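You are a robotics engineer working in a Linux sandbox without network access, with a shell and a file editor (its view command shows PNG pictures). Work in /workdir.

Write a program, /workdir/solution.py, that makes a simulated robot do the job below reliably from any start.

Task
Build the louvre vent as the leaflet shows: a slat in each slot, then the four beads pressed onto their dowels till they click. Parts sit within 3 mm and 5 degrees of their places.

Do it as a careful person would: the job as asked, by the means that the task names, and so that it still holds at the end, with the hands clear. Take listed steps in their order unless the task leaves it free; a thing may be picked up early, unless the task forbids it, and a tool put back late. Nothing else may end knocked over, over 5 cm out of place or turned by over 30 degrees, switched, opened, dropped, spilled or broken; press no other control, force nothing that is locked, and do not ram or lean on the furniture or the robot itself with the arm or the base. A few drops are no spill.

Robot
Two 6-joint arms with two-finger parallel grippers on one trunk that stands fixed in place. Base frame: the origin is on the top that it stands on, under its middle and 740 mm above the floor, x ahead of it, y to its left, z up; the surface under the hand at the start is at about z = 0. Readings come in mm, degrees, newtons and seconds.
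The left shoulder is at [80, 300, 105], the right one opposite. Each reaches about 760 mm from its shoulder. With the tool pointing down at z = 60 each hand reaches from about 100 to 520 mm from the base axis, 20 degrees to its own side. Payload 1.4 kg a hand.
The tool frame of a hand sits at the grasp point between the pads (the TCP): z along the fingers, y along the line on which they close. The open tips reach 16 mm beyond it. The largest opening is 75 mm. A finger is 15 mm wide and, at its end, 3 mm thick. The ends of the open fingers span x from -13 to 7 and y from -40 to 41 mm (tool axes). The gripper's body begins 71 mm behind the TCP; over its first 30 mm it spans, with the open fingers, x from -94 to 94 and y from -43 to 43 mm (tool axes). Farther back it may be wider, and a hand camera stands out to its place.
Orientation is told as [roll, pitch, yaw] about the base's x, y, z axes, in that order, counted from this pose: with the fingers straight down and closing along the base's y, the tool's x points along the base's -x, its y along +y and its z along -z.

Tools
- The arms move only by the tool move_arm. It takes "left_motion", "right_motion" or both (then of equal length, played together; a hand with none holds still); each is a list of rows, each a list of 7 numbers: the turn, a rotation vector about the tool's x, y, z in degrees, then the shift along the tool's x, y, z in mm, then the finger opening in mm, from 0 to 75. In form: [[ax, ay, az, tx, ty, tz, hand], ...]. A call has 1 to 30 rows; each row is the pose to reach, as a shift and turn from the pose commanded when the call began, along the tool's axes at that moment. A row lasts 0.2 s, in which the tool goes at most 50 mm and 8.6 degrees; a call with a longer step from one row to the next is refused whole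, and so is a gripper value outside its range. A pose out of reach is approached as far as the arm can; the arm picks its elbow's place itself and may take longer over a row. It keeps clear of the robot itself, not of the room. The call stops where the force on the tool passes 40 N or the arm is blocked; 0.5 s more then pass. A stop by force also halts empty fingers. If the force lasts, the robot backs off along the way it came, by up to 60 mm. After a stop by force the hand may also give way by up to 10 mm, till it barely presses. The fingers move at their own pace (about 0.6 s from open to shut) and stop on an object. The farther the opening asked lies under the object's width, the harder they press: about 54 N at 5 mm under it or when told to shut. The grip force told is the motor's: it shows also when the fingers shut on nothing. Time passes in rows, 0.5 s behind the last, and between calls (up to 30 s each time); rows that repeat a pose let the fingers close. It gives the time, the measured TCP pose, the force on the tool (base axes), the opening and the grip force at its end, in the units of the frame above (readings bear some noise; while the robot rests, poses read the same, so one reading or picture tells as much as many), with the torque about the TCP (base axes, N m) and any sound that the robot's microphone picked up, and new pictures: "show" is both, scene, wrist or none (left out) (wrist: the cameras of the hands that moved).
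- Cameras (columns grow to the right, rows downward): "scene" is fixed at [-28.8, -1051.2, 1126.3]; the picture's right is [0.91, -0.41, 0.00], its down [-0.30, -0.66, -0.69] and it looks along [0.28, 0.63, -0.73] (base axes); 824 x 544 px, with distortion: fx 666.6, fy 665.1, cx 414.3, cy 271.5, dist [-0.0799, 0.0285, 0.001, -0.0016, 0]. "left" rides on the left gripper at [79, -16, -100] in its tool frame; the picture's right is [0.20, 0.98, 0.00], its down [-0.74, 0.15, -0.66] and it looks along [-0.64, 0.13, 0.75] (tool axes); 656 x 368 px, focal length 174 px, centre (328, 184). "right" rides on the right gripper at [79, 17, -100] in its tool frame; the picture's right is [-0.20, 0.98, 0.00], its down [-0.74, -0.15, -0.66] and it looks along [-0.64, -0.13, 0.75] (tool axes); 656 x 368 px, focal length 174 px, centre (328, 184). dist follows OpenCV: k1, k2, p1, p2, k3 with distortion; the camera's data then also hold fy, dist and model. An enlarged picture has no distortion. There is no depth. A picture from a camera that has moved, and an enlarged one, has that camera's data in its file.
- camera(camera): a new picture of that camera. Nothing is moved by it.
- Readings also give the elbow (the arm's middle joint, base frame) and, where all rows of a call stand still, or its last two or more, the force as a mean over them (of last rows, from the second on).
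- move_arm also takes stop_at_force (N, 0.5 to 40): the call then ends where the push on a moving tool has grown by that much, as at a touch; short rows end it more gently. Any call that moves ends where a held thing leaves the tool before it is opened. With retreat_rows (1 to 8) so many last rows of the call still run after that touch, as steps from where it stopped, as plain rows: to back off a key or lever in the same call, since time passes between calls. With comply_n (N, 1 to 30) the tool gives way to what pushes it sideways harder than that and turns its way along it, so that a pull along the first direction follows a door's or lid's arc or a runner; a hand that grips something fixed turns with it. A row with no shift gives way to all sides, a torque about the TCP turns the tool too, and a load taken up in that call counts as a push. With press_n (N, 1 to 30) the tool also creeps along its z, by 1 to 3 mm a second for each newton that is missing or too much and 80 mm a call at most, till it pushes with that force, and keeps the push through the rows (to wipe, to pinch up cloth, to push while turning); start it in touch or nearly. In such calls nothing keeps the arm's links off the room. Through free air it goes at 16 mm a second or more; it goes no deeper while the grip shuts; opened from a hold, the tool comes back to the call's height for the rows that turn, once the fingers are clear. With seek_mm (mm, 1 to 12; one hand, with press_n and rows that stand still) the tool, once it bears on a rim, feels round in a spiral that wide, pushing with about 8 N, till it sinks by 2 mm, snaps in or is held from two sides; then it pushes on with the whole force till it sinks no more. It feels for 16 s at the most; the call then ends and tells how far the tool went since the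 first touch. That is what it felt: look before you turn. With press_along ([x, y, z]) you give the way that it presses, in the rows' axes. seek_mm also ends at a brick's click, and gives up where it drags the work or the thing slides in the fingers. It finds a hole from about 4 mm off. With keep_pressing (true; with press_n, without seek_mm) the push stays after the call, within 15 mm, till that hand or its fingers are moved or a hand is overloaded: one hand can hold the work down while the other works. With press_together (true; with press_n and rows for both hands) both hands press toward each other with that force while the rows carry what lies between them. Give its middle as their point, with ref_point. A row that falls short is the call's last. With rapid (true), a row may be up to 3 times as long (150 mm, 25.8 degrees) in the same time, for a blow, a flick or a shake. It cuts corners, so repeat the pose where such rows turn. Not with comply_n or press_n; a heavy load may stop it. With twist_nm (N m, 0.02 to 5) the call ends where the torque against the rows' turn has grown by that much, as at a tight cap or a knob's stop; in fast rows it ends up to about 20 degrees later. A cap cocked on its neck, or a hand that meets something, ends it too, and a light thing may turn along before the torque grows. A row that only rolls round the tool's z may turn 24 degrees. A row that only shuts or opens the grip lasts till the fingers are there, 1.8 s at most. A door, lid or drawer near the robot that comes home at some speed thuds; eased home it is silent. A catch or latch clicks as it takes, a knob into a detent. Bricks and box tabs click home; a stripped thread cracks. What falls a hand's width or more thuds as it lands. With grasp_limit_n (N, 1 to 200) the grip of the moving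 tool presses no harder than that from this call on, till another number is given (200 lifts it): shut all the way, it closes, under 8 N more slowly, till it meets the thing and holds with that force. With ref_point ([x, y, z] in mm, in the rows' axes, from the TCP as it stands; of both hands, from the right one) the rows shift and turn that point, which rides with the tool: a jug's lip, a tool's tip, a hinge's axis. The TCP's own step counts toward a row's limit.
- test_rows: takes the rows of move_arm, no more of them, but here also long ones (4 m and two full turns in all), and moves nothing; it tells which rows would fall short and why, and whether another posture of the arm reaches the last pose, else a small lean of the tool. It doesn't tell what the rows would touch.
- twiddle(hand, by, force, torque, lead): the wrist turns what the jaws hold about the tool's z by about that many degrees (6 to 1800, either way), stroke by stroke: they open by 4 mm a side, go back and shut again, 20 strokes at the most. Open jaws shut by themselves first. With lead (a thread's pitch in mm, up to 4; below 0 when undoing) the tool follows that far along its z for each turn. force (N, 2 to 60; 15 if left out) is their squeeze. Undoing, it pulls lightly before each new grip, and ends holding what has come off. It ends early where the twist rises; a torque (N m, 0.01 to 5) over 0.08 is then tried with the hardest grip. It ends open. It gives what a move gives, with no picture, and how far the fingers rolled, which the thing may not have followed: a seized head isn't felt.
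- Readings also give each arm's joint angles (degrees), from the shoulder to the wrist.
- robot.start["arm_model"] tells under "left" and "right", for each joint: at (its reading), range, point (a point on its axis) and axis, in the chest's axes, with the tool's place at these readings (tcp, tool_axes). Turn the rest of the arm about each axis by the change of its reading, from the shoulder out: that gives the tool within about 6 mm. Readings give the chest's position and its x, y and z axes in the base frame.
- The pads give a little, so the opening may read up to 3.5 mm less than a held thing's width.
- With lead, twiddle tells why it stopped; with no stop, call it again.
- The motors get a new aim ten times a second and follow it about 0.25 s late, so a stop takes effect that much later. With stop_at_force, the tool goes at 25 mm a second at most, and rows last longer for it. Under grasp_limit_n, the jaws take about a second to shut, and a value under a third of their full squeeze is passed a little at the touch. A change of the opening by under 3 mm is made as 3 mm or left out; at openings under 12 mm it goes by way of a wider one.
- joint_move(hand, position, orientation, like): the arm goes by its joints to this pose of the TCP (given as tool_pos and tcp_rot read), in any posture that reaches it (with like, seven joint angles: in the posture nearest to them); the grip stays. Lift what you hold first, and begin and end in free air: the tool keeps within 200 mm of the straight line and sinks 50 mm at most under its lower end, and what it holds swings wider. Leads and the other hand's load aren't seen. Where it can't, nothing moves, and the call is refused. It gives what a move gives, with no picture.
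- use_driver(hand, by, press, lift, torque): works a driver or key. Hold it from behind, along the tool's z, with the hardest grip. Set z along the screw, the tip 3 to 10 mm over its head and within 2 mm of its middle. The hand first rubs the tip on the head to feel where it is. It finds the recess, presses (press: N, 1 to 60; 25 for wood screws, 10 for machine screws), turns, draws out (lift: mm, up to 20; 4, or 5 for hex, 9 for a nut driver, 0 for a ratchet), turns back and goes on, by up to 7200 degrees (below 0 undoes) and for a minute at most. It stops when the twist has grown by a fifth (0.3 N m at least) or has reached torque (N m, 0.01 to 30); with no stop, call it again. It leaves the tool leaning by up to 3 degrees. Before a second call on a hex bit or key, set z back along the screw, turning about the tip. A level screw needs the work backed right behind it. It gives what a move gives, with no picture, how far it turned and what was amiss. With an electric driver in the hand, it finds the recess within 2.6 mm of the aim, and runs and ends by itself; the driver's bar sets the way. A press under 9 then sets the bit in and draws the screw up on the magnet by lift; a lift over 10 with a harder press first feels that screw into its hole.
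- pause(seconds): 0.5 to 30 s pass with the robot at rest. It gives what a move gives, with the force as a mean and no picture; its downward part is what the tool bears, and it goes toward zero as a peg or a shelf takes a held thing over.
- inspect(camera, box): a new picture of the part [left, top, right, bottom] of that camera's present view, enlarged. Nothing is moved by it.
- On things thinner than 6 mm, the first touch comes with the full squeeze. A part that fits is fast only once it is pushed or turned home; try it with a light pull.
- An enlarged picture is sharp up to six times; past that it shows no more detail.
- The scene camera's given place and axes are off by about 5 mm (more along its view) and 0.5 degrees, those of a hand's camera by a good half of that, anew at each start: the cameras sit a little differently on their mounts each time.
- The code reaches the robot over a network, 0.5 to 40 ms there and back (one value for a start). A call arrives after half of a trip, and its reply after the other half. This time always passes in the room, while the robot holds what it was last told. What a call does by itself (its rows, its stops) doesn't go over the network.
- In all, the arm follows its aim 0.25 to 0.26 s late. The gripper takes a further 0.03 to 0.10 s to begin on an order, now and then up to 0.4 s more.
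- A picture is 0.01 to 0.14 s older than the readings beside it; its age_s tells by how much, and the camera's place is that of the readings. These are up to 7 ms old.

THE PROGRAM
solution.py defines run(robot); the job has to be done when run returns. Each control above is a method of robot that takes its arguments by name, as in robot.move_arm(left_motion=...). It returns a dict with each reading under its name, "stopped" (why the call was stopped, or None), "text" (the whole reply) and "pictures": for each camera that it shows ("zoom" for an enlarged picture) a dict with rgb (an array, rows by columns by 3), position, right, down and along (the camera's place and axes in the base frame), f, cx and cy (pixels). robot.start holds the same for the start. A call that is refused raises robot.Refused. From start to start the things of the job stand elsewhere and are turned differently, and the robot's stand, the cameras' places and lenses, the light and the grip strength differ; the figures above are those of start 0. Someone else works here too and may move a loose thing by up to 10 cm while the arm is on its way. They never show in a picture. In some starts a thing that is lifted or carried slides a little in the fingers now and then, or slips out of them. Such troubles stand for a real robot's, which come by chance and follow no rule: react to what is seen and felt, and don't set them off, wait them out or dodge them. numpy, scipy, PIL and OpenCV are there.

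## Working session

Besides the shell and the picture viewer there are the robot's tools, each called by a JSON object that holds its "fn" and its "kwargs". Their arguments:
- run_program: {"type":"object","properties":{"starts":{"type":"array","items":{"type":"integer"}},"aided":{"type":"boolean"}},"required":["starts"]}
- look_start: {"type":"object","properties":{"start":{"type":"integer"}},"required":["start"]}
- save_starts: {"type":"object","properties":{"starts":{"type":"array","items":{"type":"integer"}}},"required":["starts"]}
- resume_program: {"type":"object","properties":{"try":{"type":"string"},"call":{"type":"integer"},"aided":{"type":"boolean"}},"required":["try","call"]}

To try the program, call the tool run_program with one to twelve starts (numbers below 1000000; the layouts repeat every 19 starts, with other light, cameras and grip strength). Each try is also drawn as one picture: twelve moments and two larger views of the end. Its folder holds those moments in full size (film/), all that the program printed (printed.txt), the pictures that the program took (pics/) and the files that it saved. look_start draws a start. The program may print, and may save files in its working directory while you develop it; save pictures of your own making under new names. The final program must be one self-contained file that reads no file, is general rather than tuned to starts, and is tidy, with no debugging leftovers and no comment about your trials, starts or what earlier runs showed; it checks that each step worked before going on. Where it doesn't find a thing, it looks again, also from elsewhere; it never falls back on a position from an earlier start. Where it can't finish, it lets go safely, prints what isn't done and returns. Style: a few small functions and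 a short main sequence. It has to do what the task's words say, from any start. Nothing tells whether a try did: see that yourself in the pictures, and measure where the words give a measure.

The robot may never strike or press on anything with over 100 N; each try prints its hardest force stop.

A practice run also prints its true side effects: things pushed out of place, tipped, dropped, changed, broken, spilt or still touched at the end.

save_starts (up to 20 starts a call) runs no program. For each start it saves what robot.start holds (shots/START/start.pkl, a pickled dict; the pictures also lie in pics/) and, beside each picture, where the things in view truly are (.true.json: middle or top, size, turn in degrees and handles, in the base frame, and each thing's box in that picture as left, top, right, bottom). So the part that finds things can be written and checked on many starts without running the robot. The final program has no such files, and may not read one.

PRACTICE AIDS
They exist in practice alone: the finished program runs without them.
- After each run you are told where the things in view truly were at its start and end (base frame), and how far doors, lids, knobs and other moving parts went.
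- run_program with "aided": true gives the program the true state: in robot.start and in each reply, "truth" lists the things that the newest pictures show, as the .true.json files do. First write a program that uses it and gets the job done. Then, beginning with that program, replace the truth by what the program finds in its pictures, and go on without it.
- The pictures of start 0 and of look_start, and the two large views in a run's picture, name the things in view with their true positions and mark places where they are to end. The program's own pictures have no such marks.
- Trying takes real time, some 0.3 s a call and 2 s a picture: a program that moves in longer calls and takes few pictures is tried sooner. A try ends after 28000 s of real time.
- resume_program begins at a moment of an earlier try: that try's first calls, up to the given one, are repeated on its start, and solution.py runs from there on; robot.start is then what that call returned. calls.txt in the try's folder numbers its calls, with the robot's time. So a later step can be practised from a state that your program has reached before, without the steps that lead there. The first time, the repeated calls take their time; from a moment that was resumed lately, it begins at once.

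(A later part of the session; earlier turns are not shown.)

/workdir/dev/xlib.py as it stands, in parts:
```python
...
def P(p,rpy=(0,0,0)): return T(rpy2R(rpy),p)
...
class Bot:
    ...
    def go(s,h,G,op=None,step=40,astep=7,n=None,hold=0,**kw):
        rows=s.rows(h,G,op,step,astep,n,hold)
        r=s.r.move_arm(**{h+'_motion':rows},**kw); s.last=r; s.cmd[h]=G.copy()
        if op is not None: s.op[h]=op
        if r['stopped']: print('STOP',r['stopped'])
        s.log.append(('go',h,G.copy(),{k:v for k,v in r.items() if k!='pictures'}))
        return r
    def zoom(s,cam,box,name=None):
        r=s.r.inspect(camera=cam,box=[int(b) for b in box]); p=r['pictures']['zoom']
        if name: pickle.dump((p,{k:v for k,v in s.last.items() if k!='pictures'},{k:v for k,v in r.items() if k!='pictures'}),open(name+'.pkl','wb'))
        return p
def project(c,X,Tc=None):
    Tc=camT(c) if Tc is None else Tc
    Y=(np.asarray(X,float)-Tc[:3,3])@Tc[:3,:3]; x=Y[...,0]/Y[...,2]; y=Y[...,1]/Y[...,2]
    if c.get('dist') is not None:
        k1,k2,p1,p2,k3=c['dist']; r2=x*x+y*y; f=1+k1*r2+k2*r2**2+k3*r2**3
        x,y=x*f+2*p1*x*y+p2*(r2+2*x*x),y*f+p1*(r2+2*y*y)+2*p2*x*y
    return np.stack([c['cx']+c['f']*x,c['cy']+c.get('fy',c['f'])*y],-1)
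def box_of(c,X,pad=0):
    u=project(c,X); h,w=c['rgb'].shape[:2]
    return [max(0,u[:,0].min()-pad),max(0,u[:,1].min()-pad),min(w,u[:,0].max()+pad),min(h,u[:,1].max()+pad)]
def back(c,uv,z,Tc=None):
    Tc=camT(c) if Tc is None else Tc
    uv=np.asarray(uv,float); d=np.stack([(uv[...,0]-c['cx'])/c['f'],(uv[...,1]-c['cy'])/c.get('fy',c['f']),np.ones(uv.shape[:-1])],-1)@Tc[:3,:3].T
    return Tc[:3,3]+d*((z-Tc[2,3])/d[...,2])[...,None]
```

{"fn": "run_program", "kwargs": {"starts": [2], "aided": true}}

```text
start 2: the program crashed; ended at 9 s after 5 calls; force stops 0; side effects: none; picture: runs/003_start2/film.png
truly, at the start (base frame, mm): louvre slat middle [256.0, 434.0, 28.0], turned -101.0 degrees; louvre slat middle [248.0, 393.0, 28.0], turned -101.0 degrees; louvre slat middle [240.0, 351.0, 28.0], turned -101.0 degrees; louvre slat middle [232.0, 310.0, 28.0], turned -101.0 degrees; louvre slat middle [224.0, 269.0, 28.0], turned -101.0 degrees; louvre slat middle [302.0, -302.0, 28.0], turned -126.0 degrees; louvre slat middle [278.0, -335.0, 28.0], turned -126.0 degrees; louvre slat middle [253.0, -369.0, 28.0], turned -126.0 degrees; louvre slat middle [228.0, -403.0, 28.0], turned -126.0 degrees; long bead middle [431.0, -56.0, 6.0], turned -90.0 degrees; short bead middle [389.0, 539.0, 6.0], turned -72.0 degrees; long bead middle [478.0, -14.0, 6.0], turned -88.0 degrees; short bead middle [515.0, -343.0, 6.0], turned 61.0 degrees; slat holder middle [265.0, -352.0, 11.0], turned -126.0 degrees; slat holder middle [240.0, 351.0, 11.0], turned -101.0 degrees; leaflet middle [618.0, -1.0, 133.0], turned -89.0 degrees
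truly, at the end (base frame, mm): louvre slat middle [256.0, 434.0, 28.0], turned -101.0 degrees; louvre slat middle [248.0, 393.0, 28.0], turned -101.0 degrees; louvre slat middle [240.0, 351.0, 28.0], turned -101.0 degrees; louvre slat middle [232.0, 310.0, 28.0], turned -101.0 degrees; louvre slat middle [224.0, 269.0, 28.0], turned -101.0 degrees; louvre slat middle [302.0, -302.0, 28.0], turned -126.0 degrees; louvre slat middle [278.0, -335.0, 28.0], turned -126.0 degrees; louvre slat middle [253.0, -369.0, 28.0], turned -126.0 degrees; louvre slat middle [228.0, -403.0, 28.0], turned -126.0 degrees; long bead middle [431.0, -56.0, 6.0], turned -90.0 degrees; short bead middle [389.0, 539.0, 6.0], turned -72.0 degrees; long bead middle [478.0, -14.0, 6.0], turned -88.0 degrees; short bead middle [515.0, -343.0, 6.0], turned 61.0 degrees; slat holder middle [240.0, 351.0, 11.0], turned -101.0 degrees; slat holder middle [265.0, -352.0, 11.0], turned -126.0 degrees
time_s: 4.3
left_tool_pos: [57.6, 557.7, 154.2]
left_tcp_rot: [-0.1, 0.0, 90.4]
left_wrist_force: [0.0, -4.7, -2.4]
left_mean force: [-0.6, -3.17, -1.76]
left_ft_torque: [0.0, 0.01, 0.05]
left_opening: 74.9
left_grasp_force: 0.1
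left_joint angles: [-90.6, 6.7, 0.0, 90.8, 82.4, 89.9, -0.2]
left_elbow: [60.1, 351.1, 366.9]
right_tool_pos: [399.4, -296.9, 130.8]
right_tcp_rot: [0.5, -0.4, -0.4]
right_wrist_force: [-0.1, 0.5, 0.1]
right_mean force: [-0.01, 0.43, 0.0]
right_ft_torque: [-0.01, 0.02, -0.02]
right_opening: 74.9
right_grasp_force: 0.0
right_joint angles: [0.2, 24.9, 0.0, 72.8, 81.9, 89.5, 0.6]
right_elbow: [191.0, -299.9, 345.0]
left joints allow a turn about the tool's z of: [120.0, -120.0]
chest position: [-0.0, -0.1, 105.1]
chest axes: [[1.0, 0.0, 0.0], [0.0, 1.0, 0.0], [0.0, 0.0, 1.0]] 2.643171787261963
time_s: 8.6
left_tool_pos: [57.7, 557.9, 154.4]
left_tcp_rot: [-0.1, -0.1, 90.4]
left_wrist_force: [-0.4, -2.2, -1.8]
left_mean force: [0.19, -3.48, -1.56]
left_ft_torque: [0.0, 0.03, 0.02]
left_opening: 74.9
left_grasp_force: 0.1
left_joint angles: [-90.6, 6.7, 0.0, 90.8, 82.4, 89.9, -0.2]
left_elbow: [60.1, 351.1, 366.9]
right_tool_pos: [59.7, -560.4, 154.9]
right_tcp_rot: [-0.2, -0.2, -90.0]
right_wrist_force: [-0.3, 3.8, -2.9]
right_mean force: [-0.5, 2.84, -2.18]
right_ft_torque: [-0.04, -0.02, -0.01]
right_opening: 74.9
right_grasp_force: 0.0
right_joint angles: [-90.0, 7.2, 0.0, 90.2, 82.4, 90.2, 0.0]
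right_elbow: [60.1, -353.0, 367.0]
right joints allow a turn about the tool's z of: [120.0, -120.0]
chest position: [-0.0, -0.1, 105.1]
chest axes: [[1.0, 0.0, 0.0], [0.0, 1.0, 0.0], [0.0, 0.0, 1.0]] 5.713918924331665
taken dict_keys(['stopped', 'text', 'taken', 'truth', 'pictures'])
Traceback (most recent call last):
  File "solution.py", line 13, in run
    lf=[t for t in r['truth'] if t['name']=='leaflet'][0]; x,y,_=lf['centre']
       ~~~~~~~~~~~~~~~~~~~~~~~~~~~~~~~~~~~~~~~~~~~~~~~^^^
IndexError: list index out of range
```

```bash
cd /workdir; cat > solution.py <<'E'
import sys; sys.path.insert(0,'/workdir/dev')
from xlib import *
def run(robot):
    b=Bot(robot); t0=time.time()
    sc=robot.start['pictures']['scene']
    th=robot.start['truth']
    pickle.dump(robot.start,open('start.pkl','wb'))
    for h,s in(('left',1),('right',-1)):
        r=b.go(h,P([60,s*560,140],[0,0,s*90]),hold=2)
    r=robot.camera(camera='scene'); pickle.dump(r,open('scene.pkl','wb'))
    lf=[t for t in th if t['name']=='leaflet'][0]; x,y,_=lf['centre']
    corners=lambda x0,x1,y0,y1,z0,z1:np.array([[a,b_,c] for a in(x0,x1) for b_ in(y0,y1) for c in(z0,z1)])
    for k,(y0,y1) in enumerate([(-215,0),(0,215)]):
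        b.zoom('scene',box_of(sc,[[x-97,y+y0,0],[x-97,y+y1,0],[x+30,y+y0,265],[x+30,y+y1,265]]),'leaf%d'%k)
    b.zoom('scene',box_of(sc,corners(x-430,x-220,y-240,y+240,0,40)),'frame')
    for i,yy in enumerate([-160,-55,55,160]):
        for j,xx in enumerate([-400,-250]):
            u=project(sc,[x+xx,y+yy,25])
            b.zoom('scene',[u[0]-68,u[1]-45,u[0]+68,u[1]+45],'f%d%d'%(i,j))
    for i,t in enumerate(th):
        if 'slat'!=t['name'][-4:] and t['name']!='leaflet':
            u=project(sc,t['centre'])
            try: b.zoom('scene',[u[0]-90,u[1]-60,u[0]+90,u[1]+60],'t%d'%i)
            except Exception as e: print(e)
    print(time.time()-t0)
E
```

```text
(no output)
```

{"fn": "run_program", "kwargs": {"starts": [2,9], "aided": true}}

```text
start 2: the program ran to its end; ended at 8 s after 20 calls; force stops 0; side effects: none; picture: runs/004_start2/film.png
truly, at the start (base frame, mm): louvre slat middle [256.0, 434.0, 28.0], turned -101.0 degrees; louvre slat middle [248.0, 393.0, 28.0], turned -101.0 degrees; louvre slat middle [240.0, 351.0, 28.0], turned -101.0 degrees; louvre slat middle [232.0, 310.0, 28.0], turned -101.0 degrees; louvre slat middle [224.0, 269.0, 28.0], turned -101.0 degrees; louvre slat middle [302.0, -302.0, 28.0], turned -126.0 degrees; louvre slat middle [278.0, -335.0, 28.0], turned -126.0 degrees; louvre slat middle [253.0, -369.0, 28.0], turned -126.0 degrees; louvre slat middle [228.0, -403.0, 28.0], turned -126.0 degrees; long bead middle [431.0, -56.0, 6.0], turned -90.0 degrees; short bead middle [389.0, 539.0, 6.0], turned -72.0 degrees; long bead middle [478.0, -14.0, 6.0], turned -88.0 degrees; short bead middle [515.0, -343.0, 6.0], turned 61.0 degrees; slat holder middle [265.0, -352.0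, 11.0], turned -126.0 degrees; slat holder middle [240.0, 351.0, 11.0], turned -101.0 degrees; leaflet middle [618.0, -1.0, 133.0], turned -89.0 degrees
truly, at the end (base frame, mm): louvre slat middle [256.0, 434.0, 28.0], turned -101.0 degrees; louvre slat middle [248.0, 393.0, 28.0], turned -101.0 degrees; louvre slat middle [240.0, 351.0, 28.0], turned -101.0 degrees; louvre slat middle [232.0, 310.0, 28.0], turned -101.0 degrees; louvre slat middle [224.0, 269.0, 28.0], turned -101.0 degrees; louvre slat middle [302.0, -302.0, 28.0], turned -126.0 degrees; louvre slat middle [278.0, -335.0, 28.0], turned -126.0 degrees; louvre slat middle [253.0, -369.0, 28.0], turned -126.0 degrees; louvre slat middle [228.0, -403.0, 28.0], turned -126.0 degrees; long bead middle [431.0, -56.0, 6.0], turned -90.0 degrees; short bead middle [389.0, 539.0, 6.0], turned -72.0 degrees; long bead middle [478.0, -14.0, 6.0], turned -88.0 degrees; short bead middle [515.0, -343.0, 6.0], turned 61.0 degrees; slat holder middle [240.0, 351.0, 11.0], turned -101.0 degrees; slat holder middle [265.0, -352.0, 11.0], turned -126.0 degrees
19.62021565437317

start 9: the program ran to its end; ended at 7 s after 20 calls; force stops 0; side effects: none; picture: runs/004_start9/film.png
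truly, at the start (base frame, mm): louvre slat middle [299.0, 420.0, 28.0], turned -101.0 degrees; louvre slat middle [292.0, 379.0, 28.0], turned -101.0 degrees; louvre slat middle [284.0, 337.0, 28.0], turned -101.0 degrees; louvre slat middle [276.0, 296.0, 28.0], turned -101.0 degrees; louvre slat middle [268.0, 255.0, 28.0], turned -101.0 degrees; louvre slat middle [245.0, -345.0, 28.0], turned -99.0 degrees; louvre slat middle [238.0, -386.0, 28.0], turned -99.0 degrees; louvre slat middle [231.0, -428.0, 28.0], turned -99.0 degrees; louvre slat middle [224.0, -469.0, 28.0], turned -99.0 degrees; long bead middle [481.0, -30.0, 6.0], turned -91.0 degrees; short bead middle [462.0, 295.0, 6.0], turned -60.0 degrees; long bead middle [532.0, -111.0, 6.0], turned -91.0 degrees; short bead middle [503.0, -354.0, 6.0], turned 119.0 degrees; slat holder middle [284.0, 337.0, 11.0], turned -101.0 degrees; slat holder middle [234.0, -407.0, 11.0], turned -99.0 degrees; leaflet middle [666.0, -51.0, 133.0], turned -89.0 degrees
truly, at the end (base frame, mm): louvre slat middle [299.0, 420.0, 28.0], turned -101.0 degrees; louvre slat middle [292.0, 379.0, 28.0], turned -101.0 degrees; louvre slat middle [284.0, 337.0, 28.0], turned -101.0 degrees; louvre slat middle [276.0, 296.0, 28.0], turned -101.0 degrees; louvre slat middle [268.0, 255.0, 28.0], turned -101.0 degrees; louvre slat middle [245.0, -345.0, 28.0], turned -99.0 degrees; louvre slat middle [238.0, -386.0, 28.0], turned -99.0 degrees; louvre slat middle [231.0, -428.0, 28.0], turned -99.0 degrees; louvre slat middle [224.0, -469.0, 28.0], turned -99.0 degrees; long bead middle [481.0, -30.0, 6.0], turned -91.0 degrees; short bead middle [462.0, 295.0, 6.0], turned -60.0 degrees; long bead middle [532.0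, -111.0, 6.0], turned -91.0 degrees; short bead middle [503.0, -354.0, 6.0], turned 119.0 degrees; slat holder middle [234.0, -407.0, 11.0], turned -99.0 degrees; slat holder middle [284.0, 337.0, 11.0], turned -101.0 degrees
18.99774694442749
```

```bash
cd /workdir; cat > dev/mont.py <<'E'
import cv2,numpy as np,pickle
def load(f): return pickle.load(open(f,'rb'))
def mont(ims,cols,out,size=None):
    h=max(i.shape[0] for i in ims); w=max(i.shape[1] for i in ims)
    if size: ims=[cv2.resize(i,size,interpolation=cv2.INTER_AREA) for i in ims]; w,h=size
    rows=(len(ims)+cols-1)//cols; M=np.zeros((rows*h,cols*w,3),np.uint8)
    for k,i in enumerate(ims): M[k//cols*h:k//cols*h+i.shape[0],k%cols*w:k%cols*w+i.shape[1]]=i
    cv2.imwrite('/workdir/v/'+out,M[...,::-1])
E
cd dev; python3 -c "
from xlib import *; from mont import *
ims=[]
for run,x,y in(('004_start2',618,-1),):
  for k,(y0,y1) in ((1,(215,0)),(0,(0,-215))):
    p=load(f'../runs/{run}/leaf{k}.pkl')[0]
    X=np.array([[x+30,y+y0,265],[x+30,y+y1,265],[x-97,y+y1,0],[x-97,y+y0,0]])
    H=cv2.getPerspectiveTransform(project(p,X).astype('f4'),np.array([[0,0],[700,0],[700,950],[0,950]],'f4'))
    ims.append(cv2.warpPerspective(p['rgb'],H,(700,950),flags=cv2.INTER_CUBIC))
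mont(ims,2,'a.png')
ims=[load(f'../runs/004_start2/{n}.pkl')[0]['rgb'] for n in ['frame','f00','f01','f31']]
mont(ims,2,'b.png')
"
```

```text
(no output)
```

View /workdir/v/a.png

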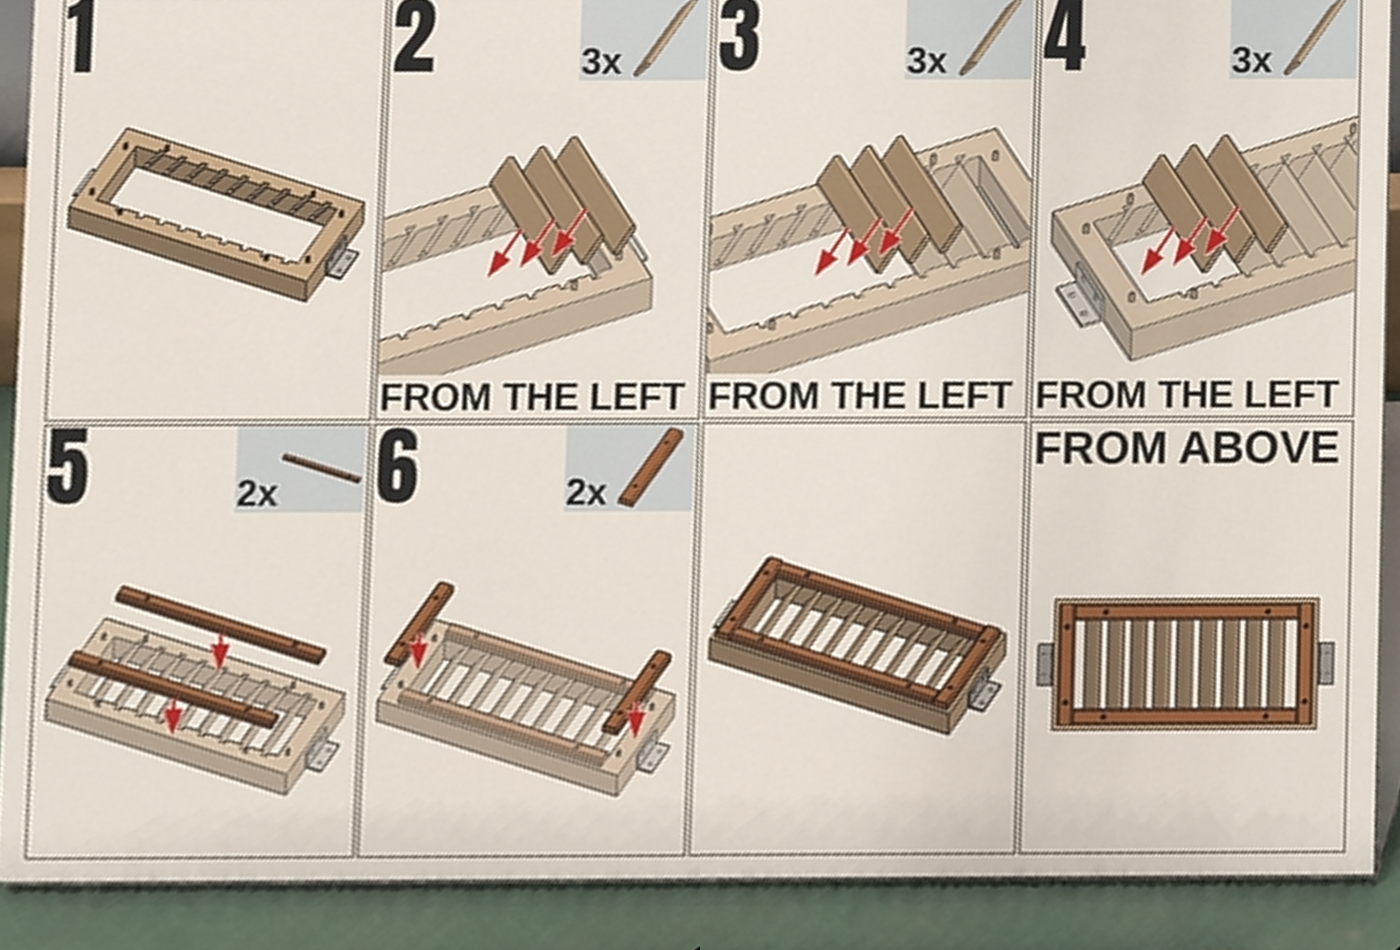

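View /workdir/v/b.png

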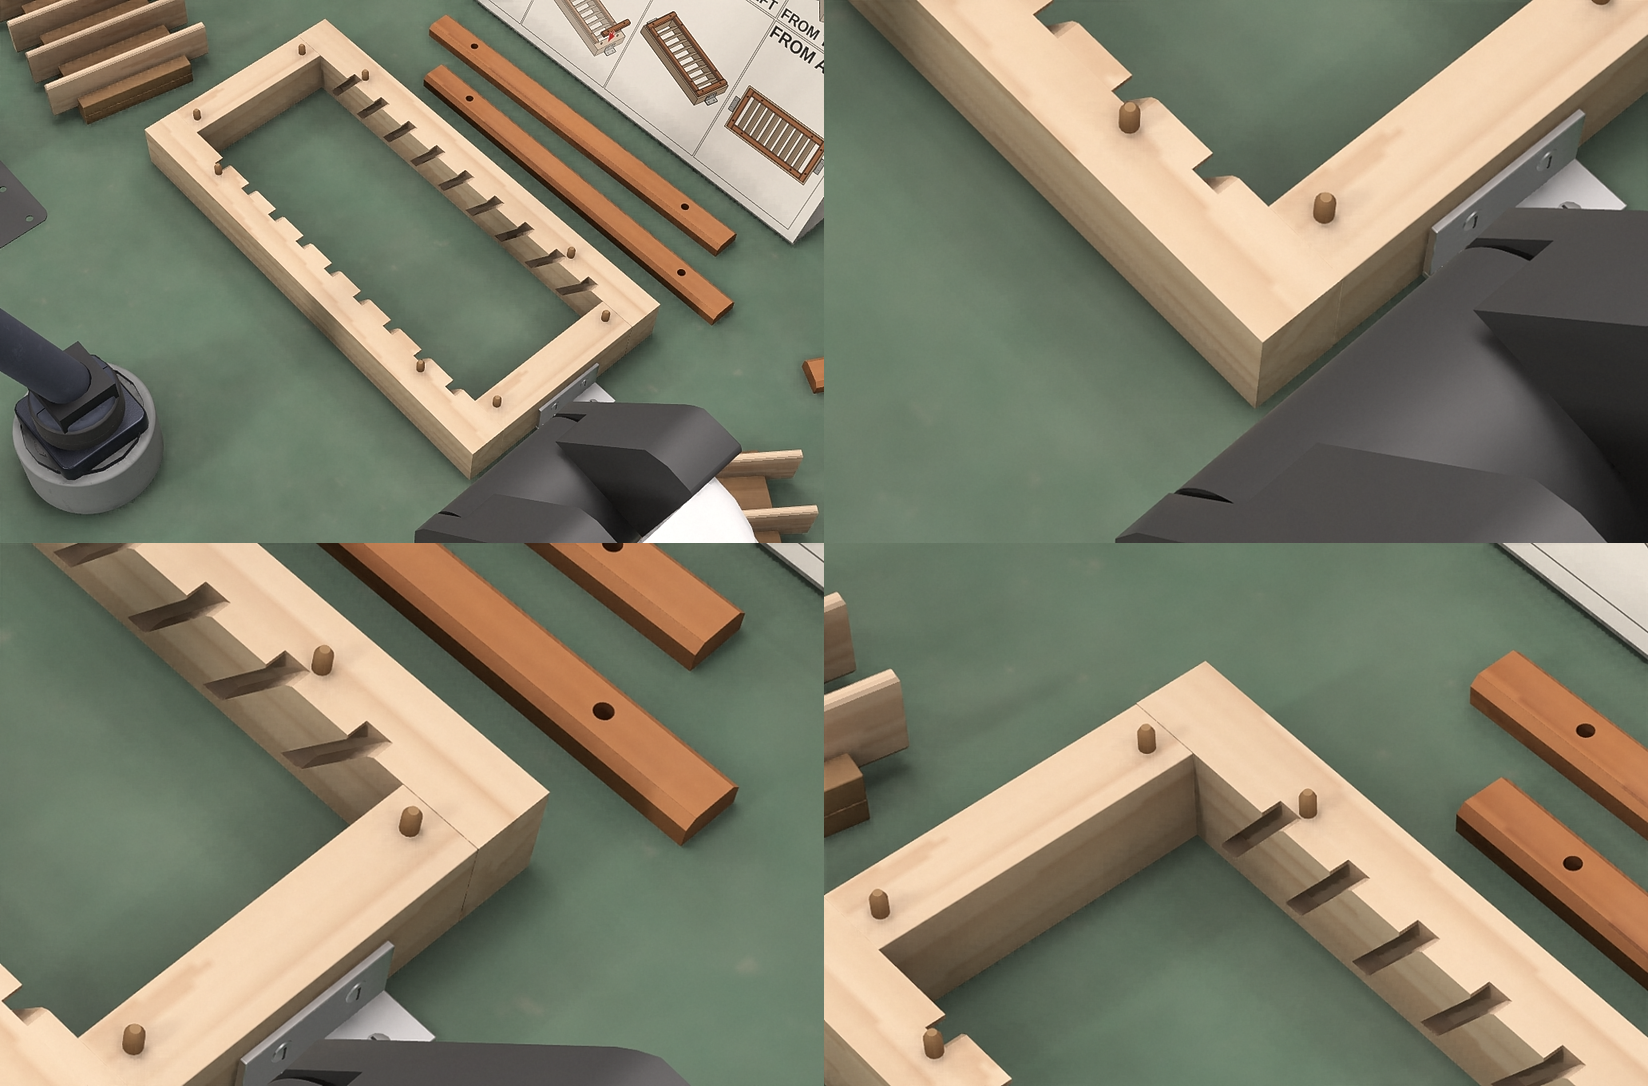

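```bash
cd /workdir/dev; python3 -c "
from xlib import *; from mont import *
p=load('../runs/004_start2/f00.pkl')[0]
print(p['f'],p['cx'],p['cy'],p['rgb'].shape)
a=back(p,[1257-824,406],0)
for z in range(26,42,2): print(z,back(p,[1262-824,343],z)-a)
p=load('../runs/004_start2/frame.pkl')[0]
for z in (32,34,36):
  C=back(p,np.array([[325,19],[660,305],[471,454],[145,130],[322,56],[601,302],[475,402],[197,132]]),z)
  print(z,C,[np.linalg.norm(C[i]-C[j]) for i,j in((0,1),(1,2),(2,3),(3,0),(4,5),(5,6),(6,7),(7,4))])
ims=[load(f'../runs/004_start9/{n}.pkl')[0]['rgb'] for n in ['frame','f00','f01','f11']]
mont(ims,2,'b.png')
"
```

```text
3618.3 196.6 -99.3 (543, 824, 3)
26 [ 4.22  4.54 26.  ]
28 [ 3.41  3.82 28.  ]
30 [ 2.59  3.1  30.  ]
32 [ 1.78  2.39 32.  ]
34 [ 0.96  1.67 34.  ]
36 [ 0.15  0.95 36.  ]
38 [-0.67  0.23 38.  ]
40 [-1.48 -0.48 40.  ]
32 [[ 402.36  217.89   32.  ]
 [ 400.74 -184.26   32.  ]
 [ 205.01 -184.18   32.  ]
 [ 206.3   215.18   32.  ]
 [ 371.7   184.77   32.  ]
 [ 368.75 -153.1    32.  ]
 [ 236.15 -154.91   32.  ]
 [ 237.76  185.21   32.  ]] [np.float64(402.1589558801946), np.float64(195.72789524119594), np.float64(399.35824118616114), np.float64(196.07471690899726), np.float64(337.87890284822356), np.float64(132.614697502587), np.float64(340.1244946373863), np.float64(133.9453140792067)]
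34 [[ 401.1   216.27   34.  ]
 [ 399.48 -184.98   34.  ]
 [ 204.2  -184.9    34.  ]
 [ 205.48  213.56   34.  ]
 [ 370.52  183.22   34.  ]
 [ 367.57 -153.89   34.  ]
 [ 235.26 -155.69   34.  ]
 [ 236.87  183.67   34.  ]] [np.float64(401.2556338768699), np.float64(195.2882548655418), np.float64(398.46121009634487), np.float64(195.63429750893226), np.float64(337.1199655102894), np.float64(132.3168208235606), np.float64(339.36051329273806), np.float64(133.64444859385353)]
36 [[ 399.84  214.65   36.  ]
 [ 398.23 -185.7    36.  ]
 [ 203.38 -185.62   36.  ]
 [ 204.67  211.95   36.  ]
 [ 369.33  181.67   36.  ]
 [ 366.39 -154.68   36.  ]
 [ 234.38 -156.48   36.  ]
 [ 235.98  182.12   36.  ]] [np.float64(400.35231187354503), np.float64(194.84861448988795), np.float64(397.5641790065287), np.float64(195.19387810886712), np.float64(336.3610281723554), np.float64(132.0189441445342), np.float64(338.59653194808993), np.float64(133.34358310850038)]
```

View /workdir/v/b.png

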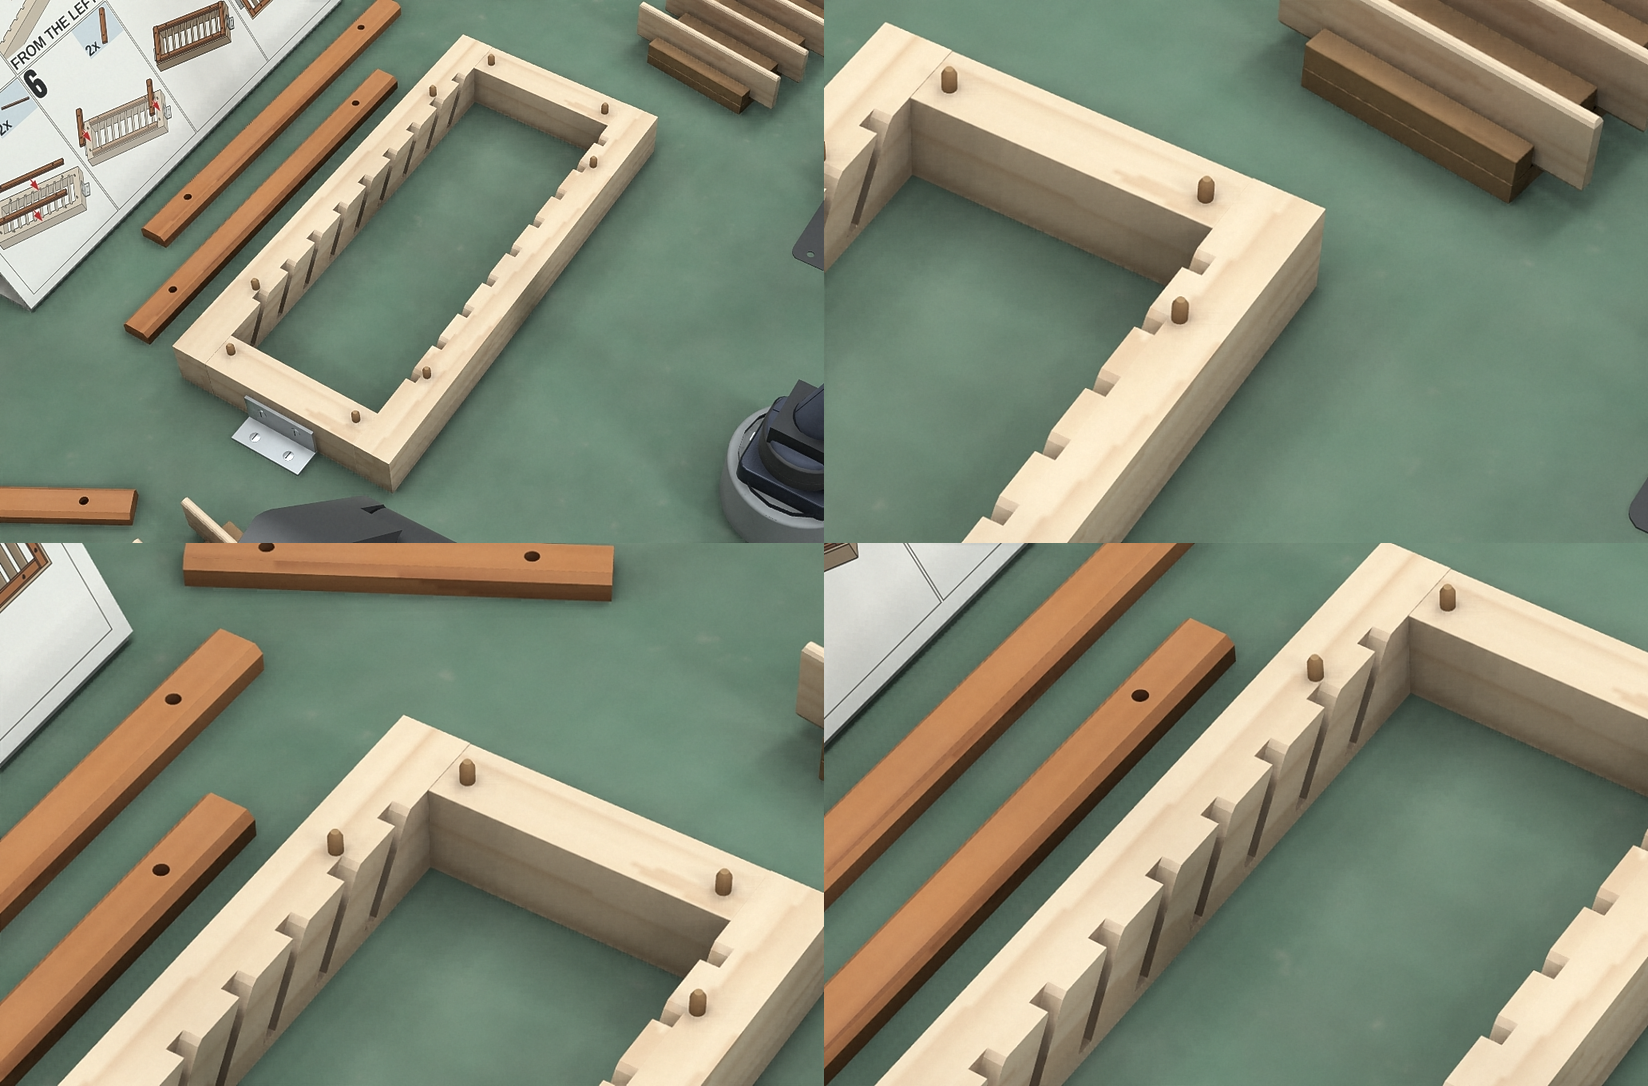

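```bash
cd /workdir/dev; cat >> mont.py <<'E'
def ortho(p,O,U,V,su,sv,res,Tc=None,grid=10):
    from xlib import project
    u=np.arange(su[0],su[1],res); v=np.arange(sv[0],sv[1],res)
    X=np.array(O,float)+u[None,:,None]*np.array(U,float)+v[:,None,None]*np.array(V,float)
    m=project(p,X,Tc).astype('f4'); im=cv2.remap(p['rgb'],m[...,0],m[...,1],cv2.INTER_CUBIC)
    if grid:
        for a in np.arange(np.ceil(su[0]/grid)*grid,su[1],grid):
            x=int(round((a-su[0])/res)); cv2.line(im,(x,0),(x,8),(255,0,0),1); cv2.putText(im,'%d'%a,(x-10,20),0,.35,(0,0,255),1)
        for a in np.arange(np.ceil(sv[0]/grid)*grid,sv[1],grid):
            y=int(round((a-sv[0])/res)); cv2.line(im,(0,y),(8,y),(255,0,0),1); cv2.putText(im,'%d'%a,(10,y+4),0,.35,(0,0,255),1)
    return im
E
python3 -c "
from xlib import *; from mont import *
p=load('../runs/004_start2/frame.pkl')[0]
a=ortho(p,[301.5,13.3,36],[0,1,0],[1,0,0],(-210,210),(-105,105),.27)
p=load('../runs/004_start2/f31.pkl')[0]
b=ortho(p,[368,13.3,36],[0,1,0],[0,0,-1],(20,180),(-12,40),.103)
cv2.imwrite('../v/a.png',np.vstack([a[:,:1550],b[:,:1550]])[...,::-1])
"
```

```text
(no output)
```

View /workdir/v/a.png

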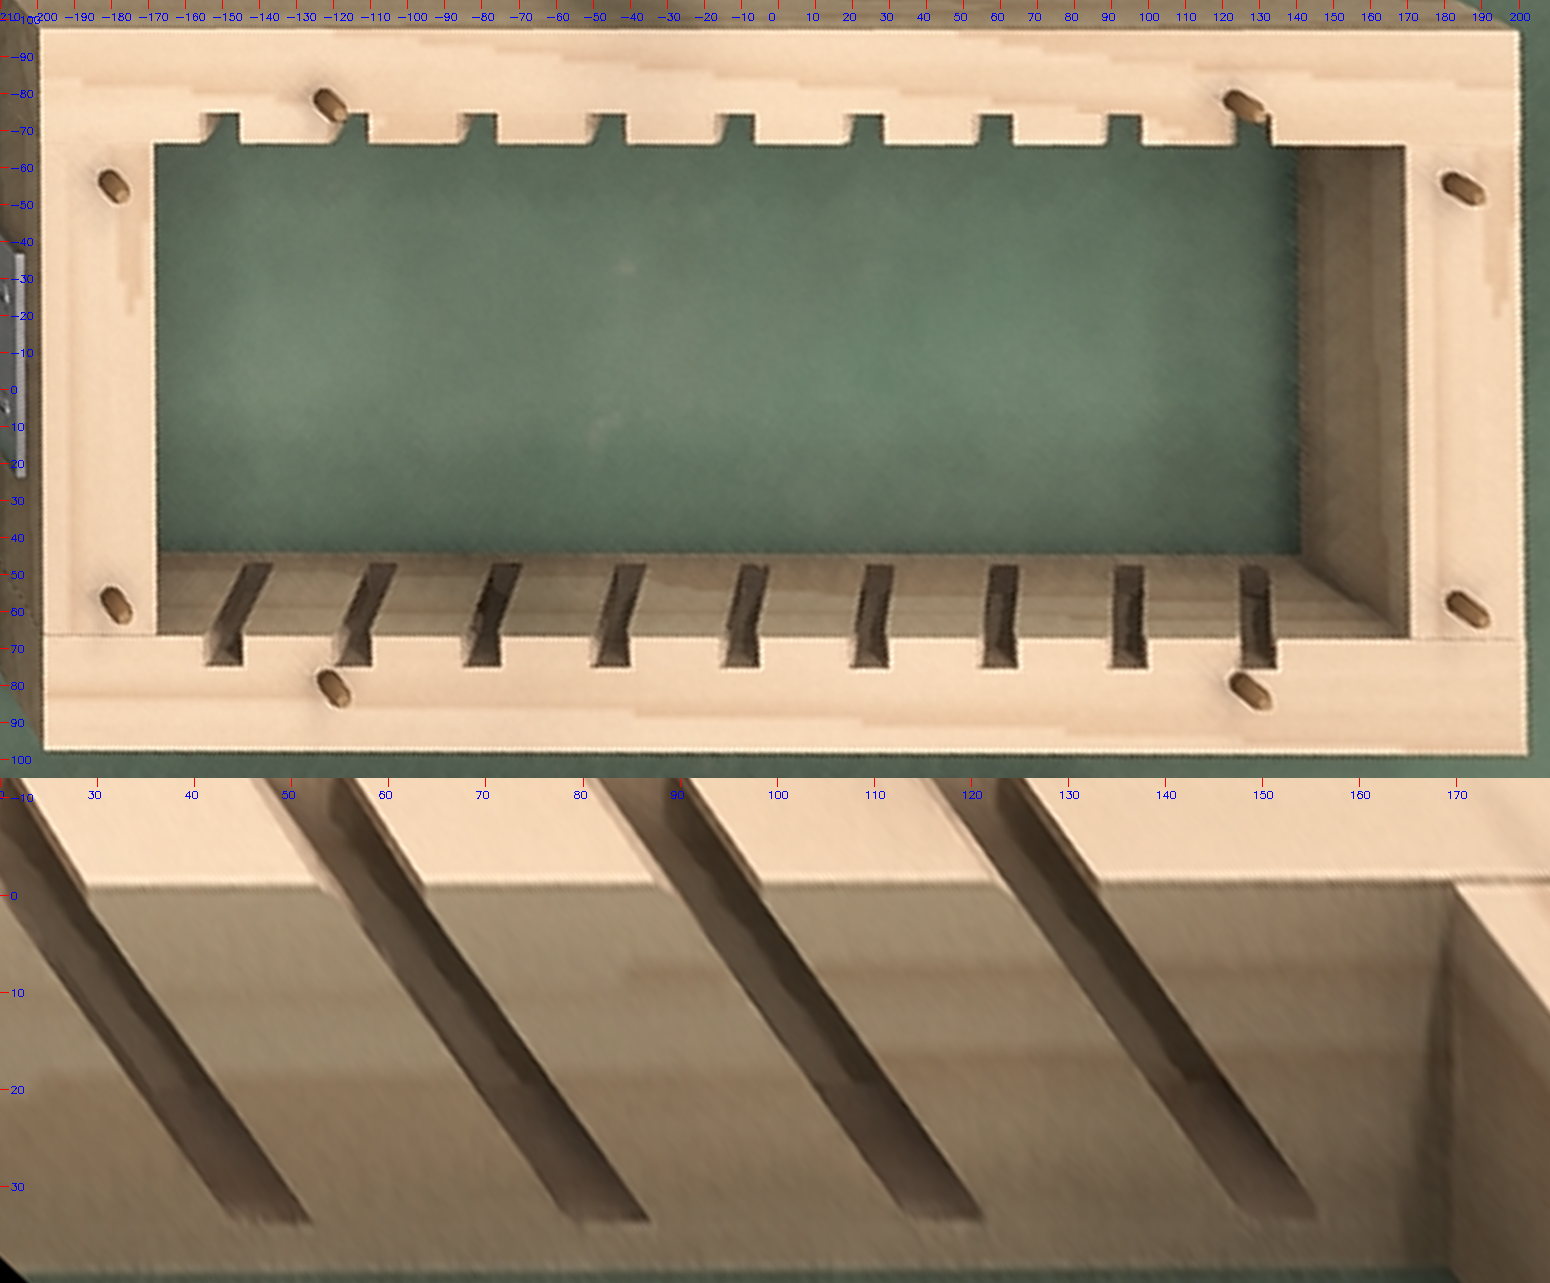

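```bash
cd /workdir/dev; python3 -c "
from xlib import *; from mont import *
ims=[]
for i in range(19):
    p=load(f'../shots/{i}/start.pkl')['pictures']['scene']
    a=ortho(p,[0,0,40],[0,-1,0],[-1,0,0],(-720,720),(-720,20),2.7,grid=0)
    for y in range(-300,301,100): cv2.line(a,(int((720-y)/2.7),255),(int((720-y)/2.7),274),(255,0,0),1)
    for x in (300,350): cv2.line(a,(0,int((720-x)/2.7)),(30,int((720-x)/2.7)),(255,0,0),1)
    cv2.putText(a,str(i),(5,20),0,.7,(255,255,0),2)
    ims.append(a)
mont(ims[:12],3,'a.png'); mont(ims[12:],3,'b.png')
"
```

```text
(no output)
```

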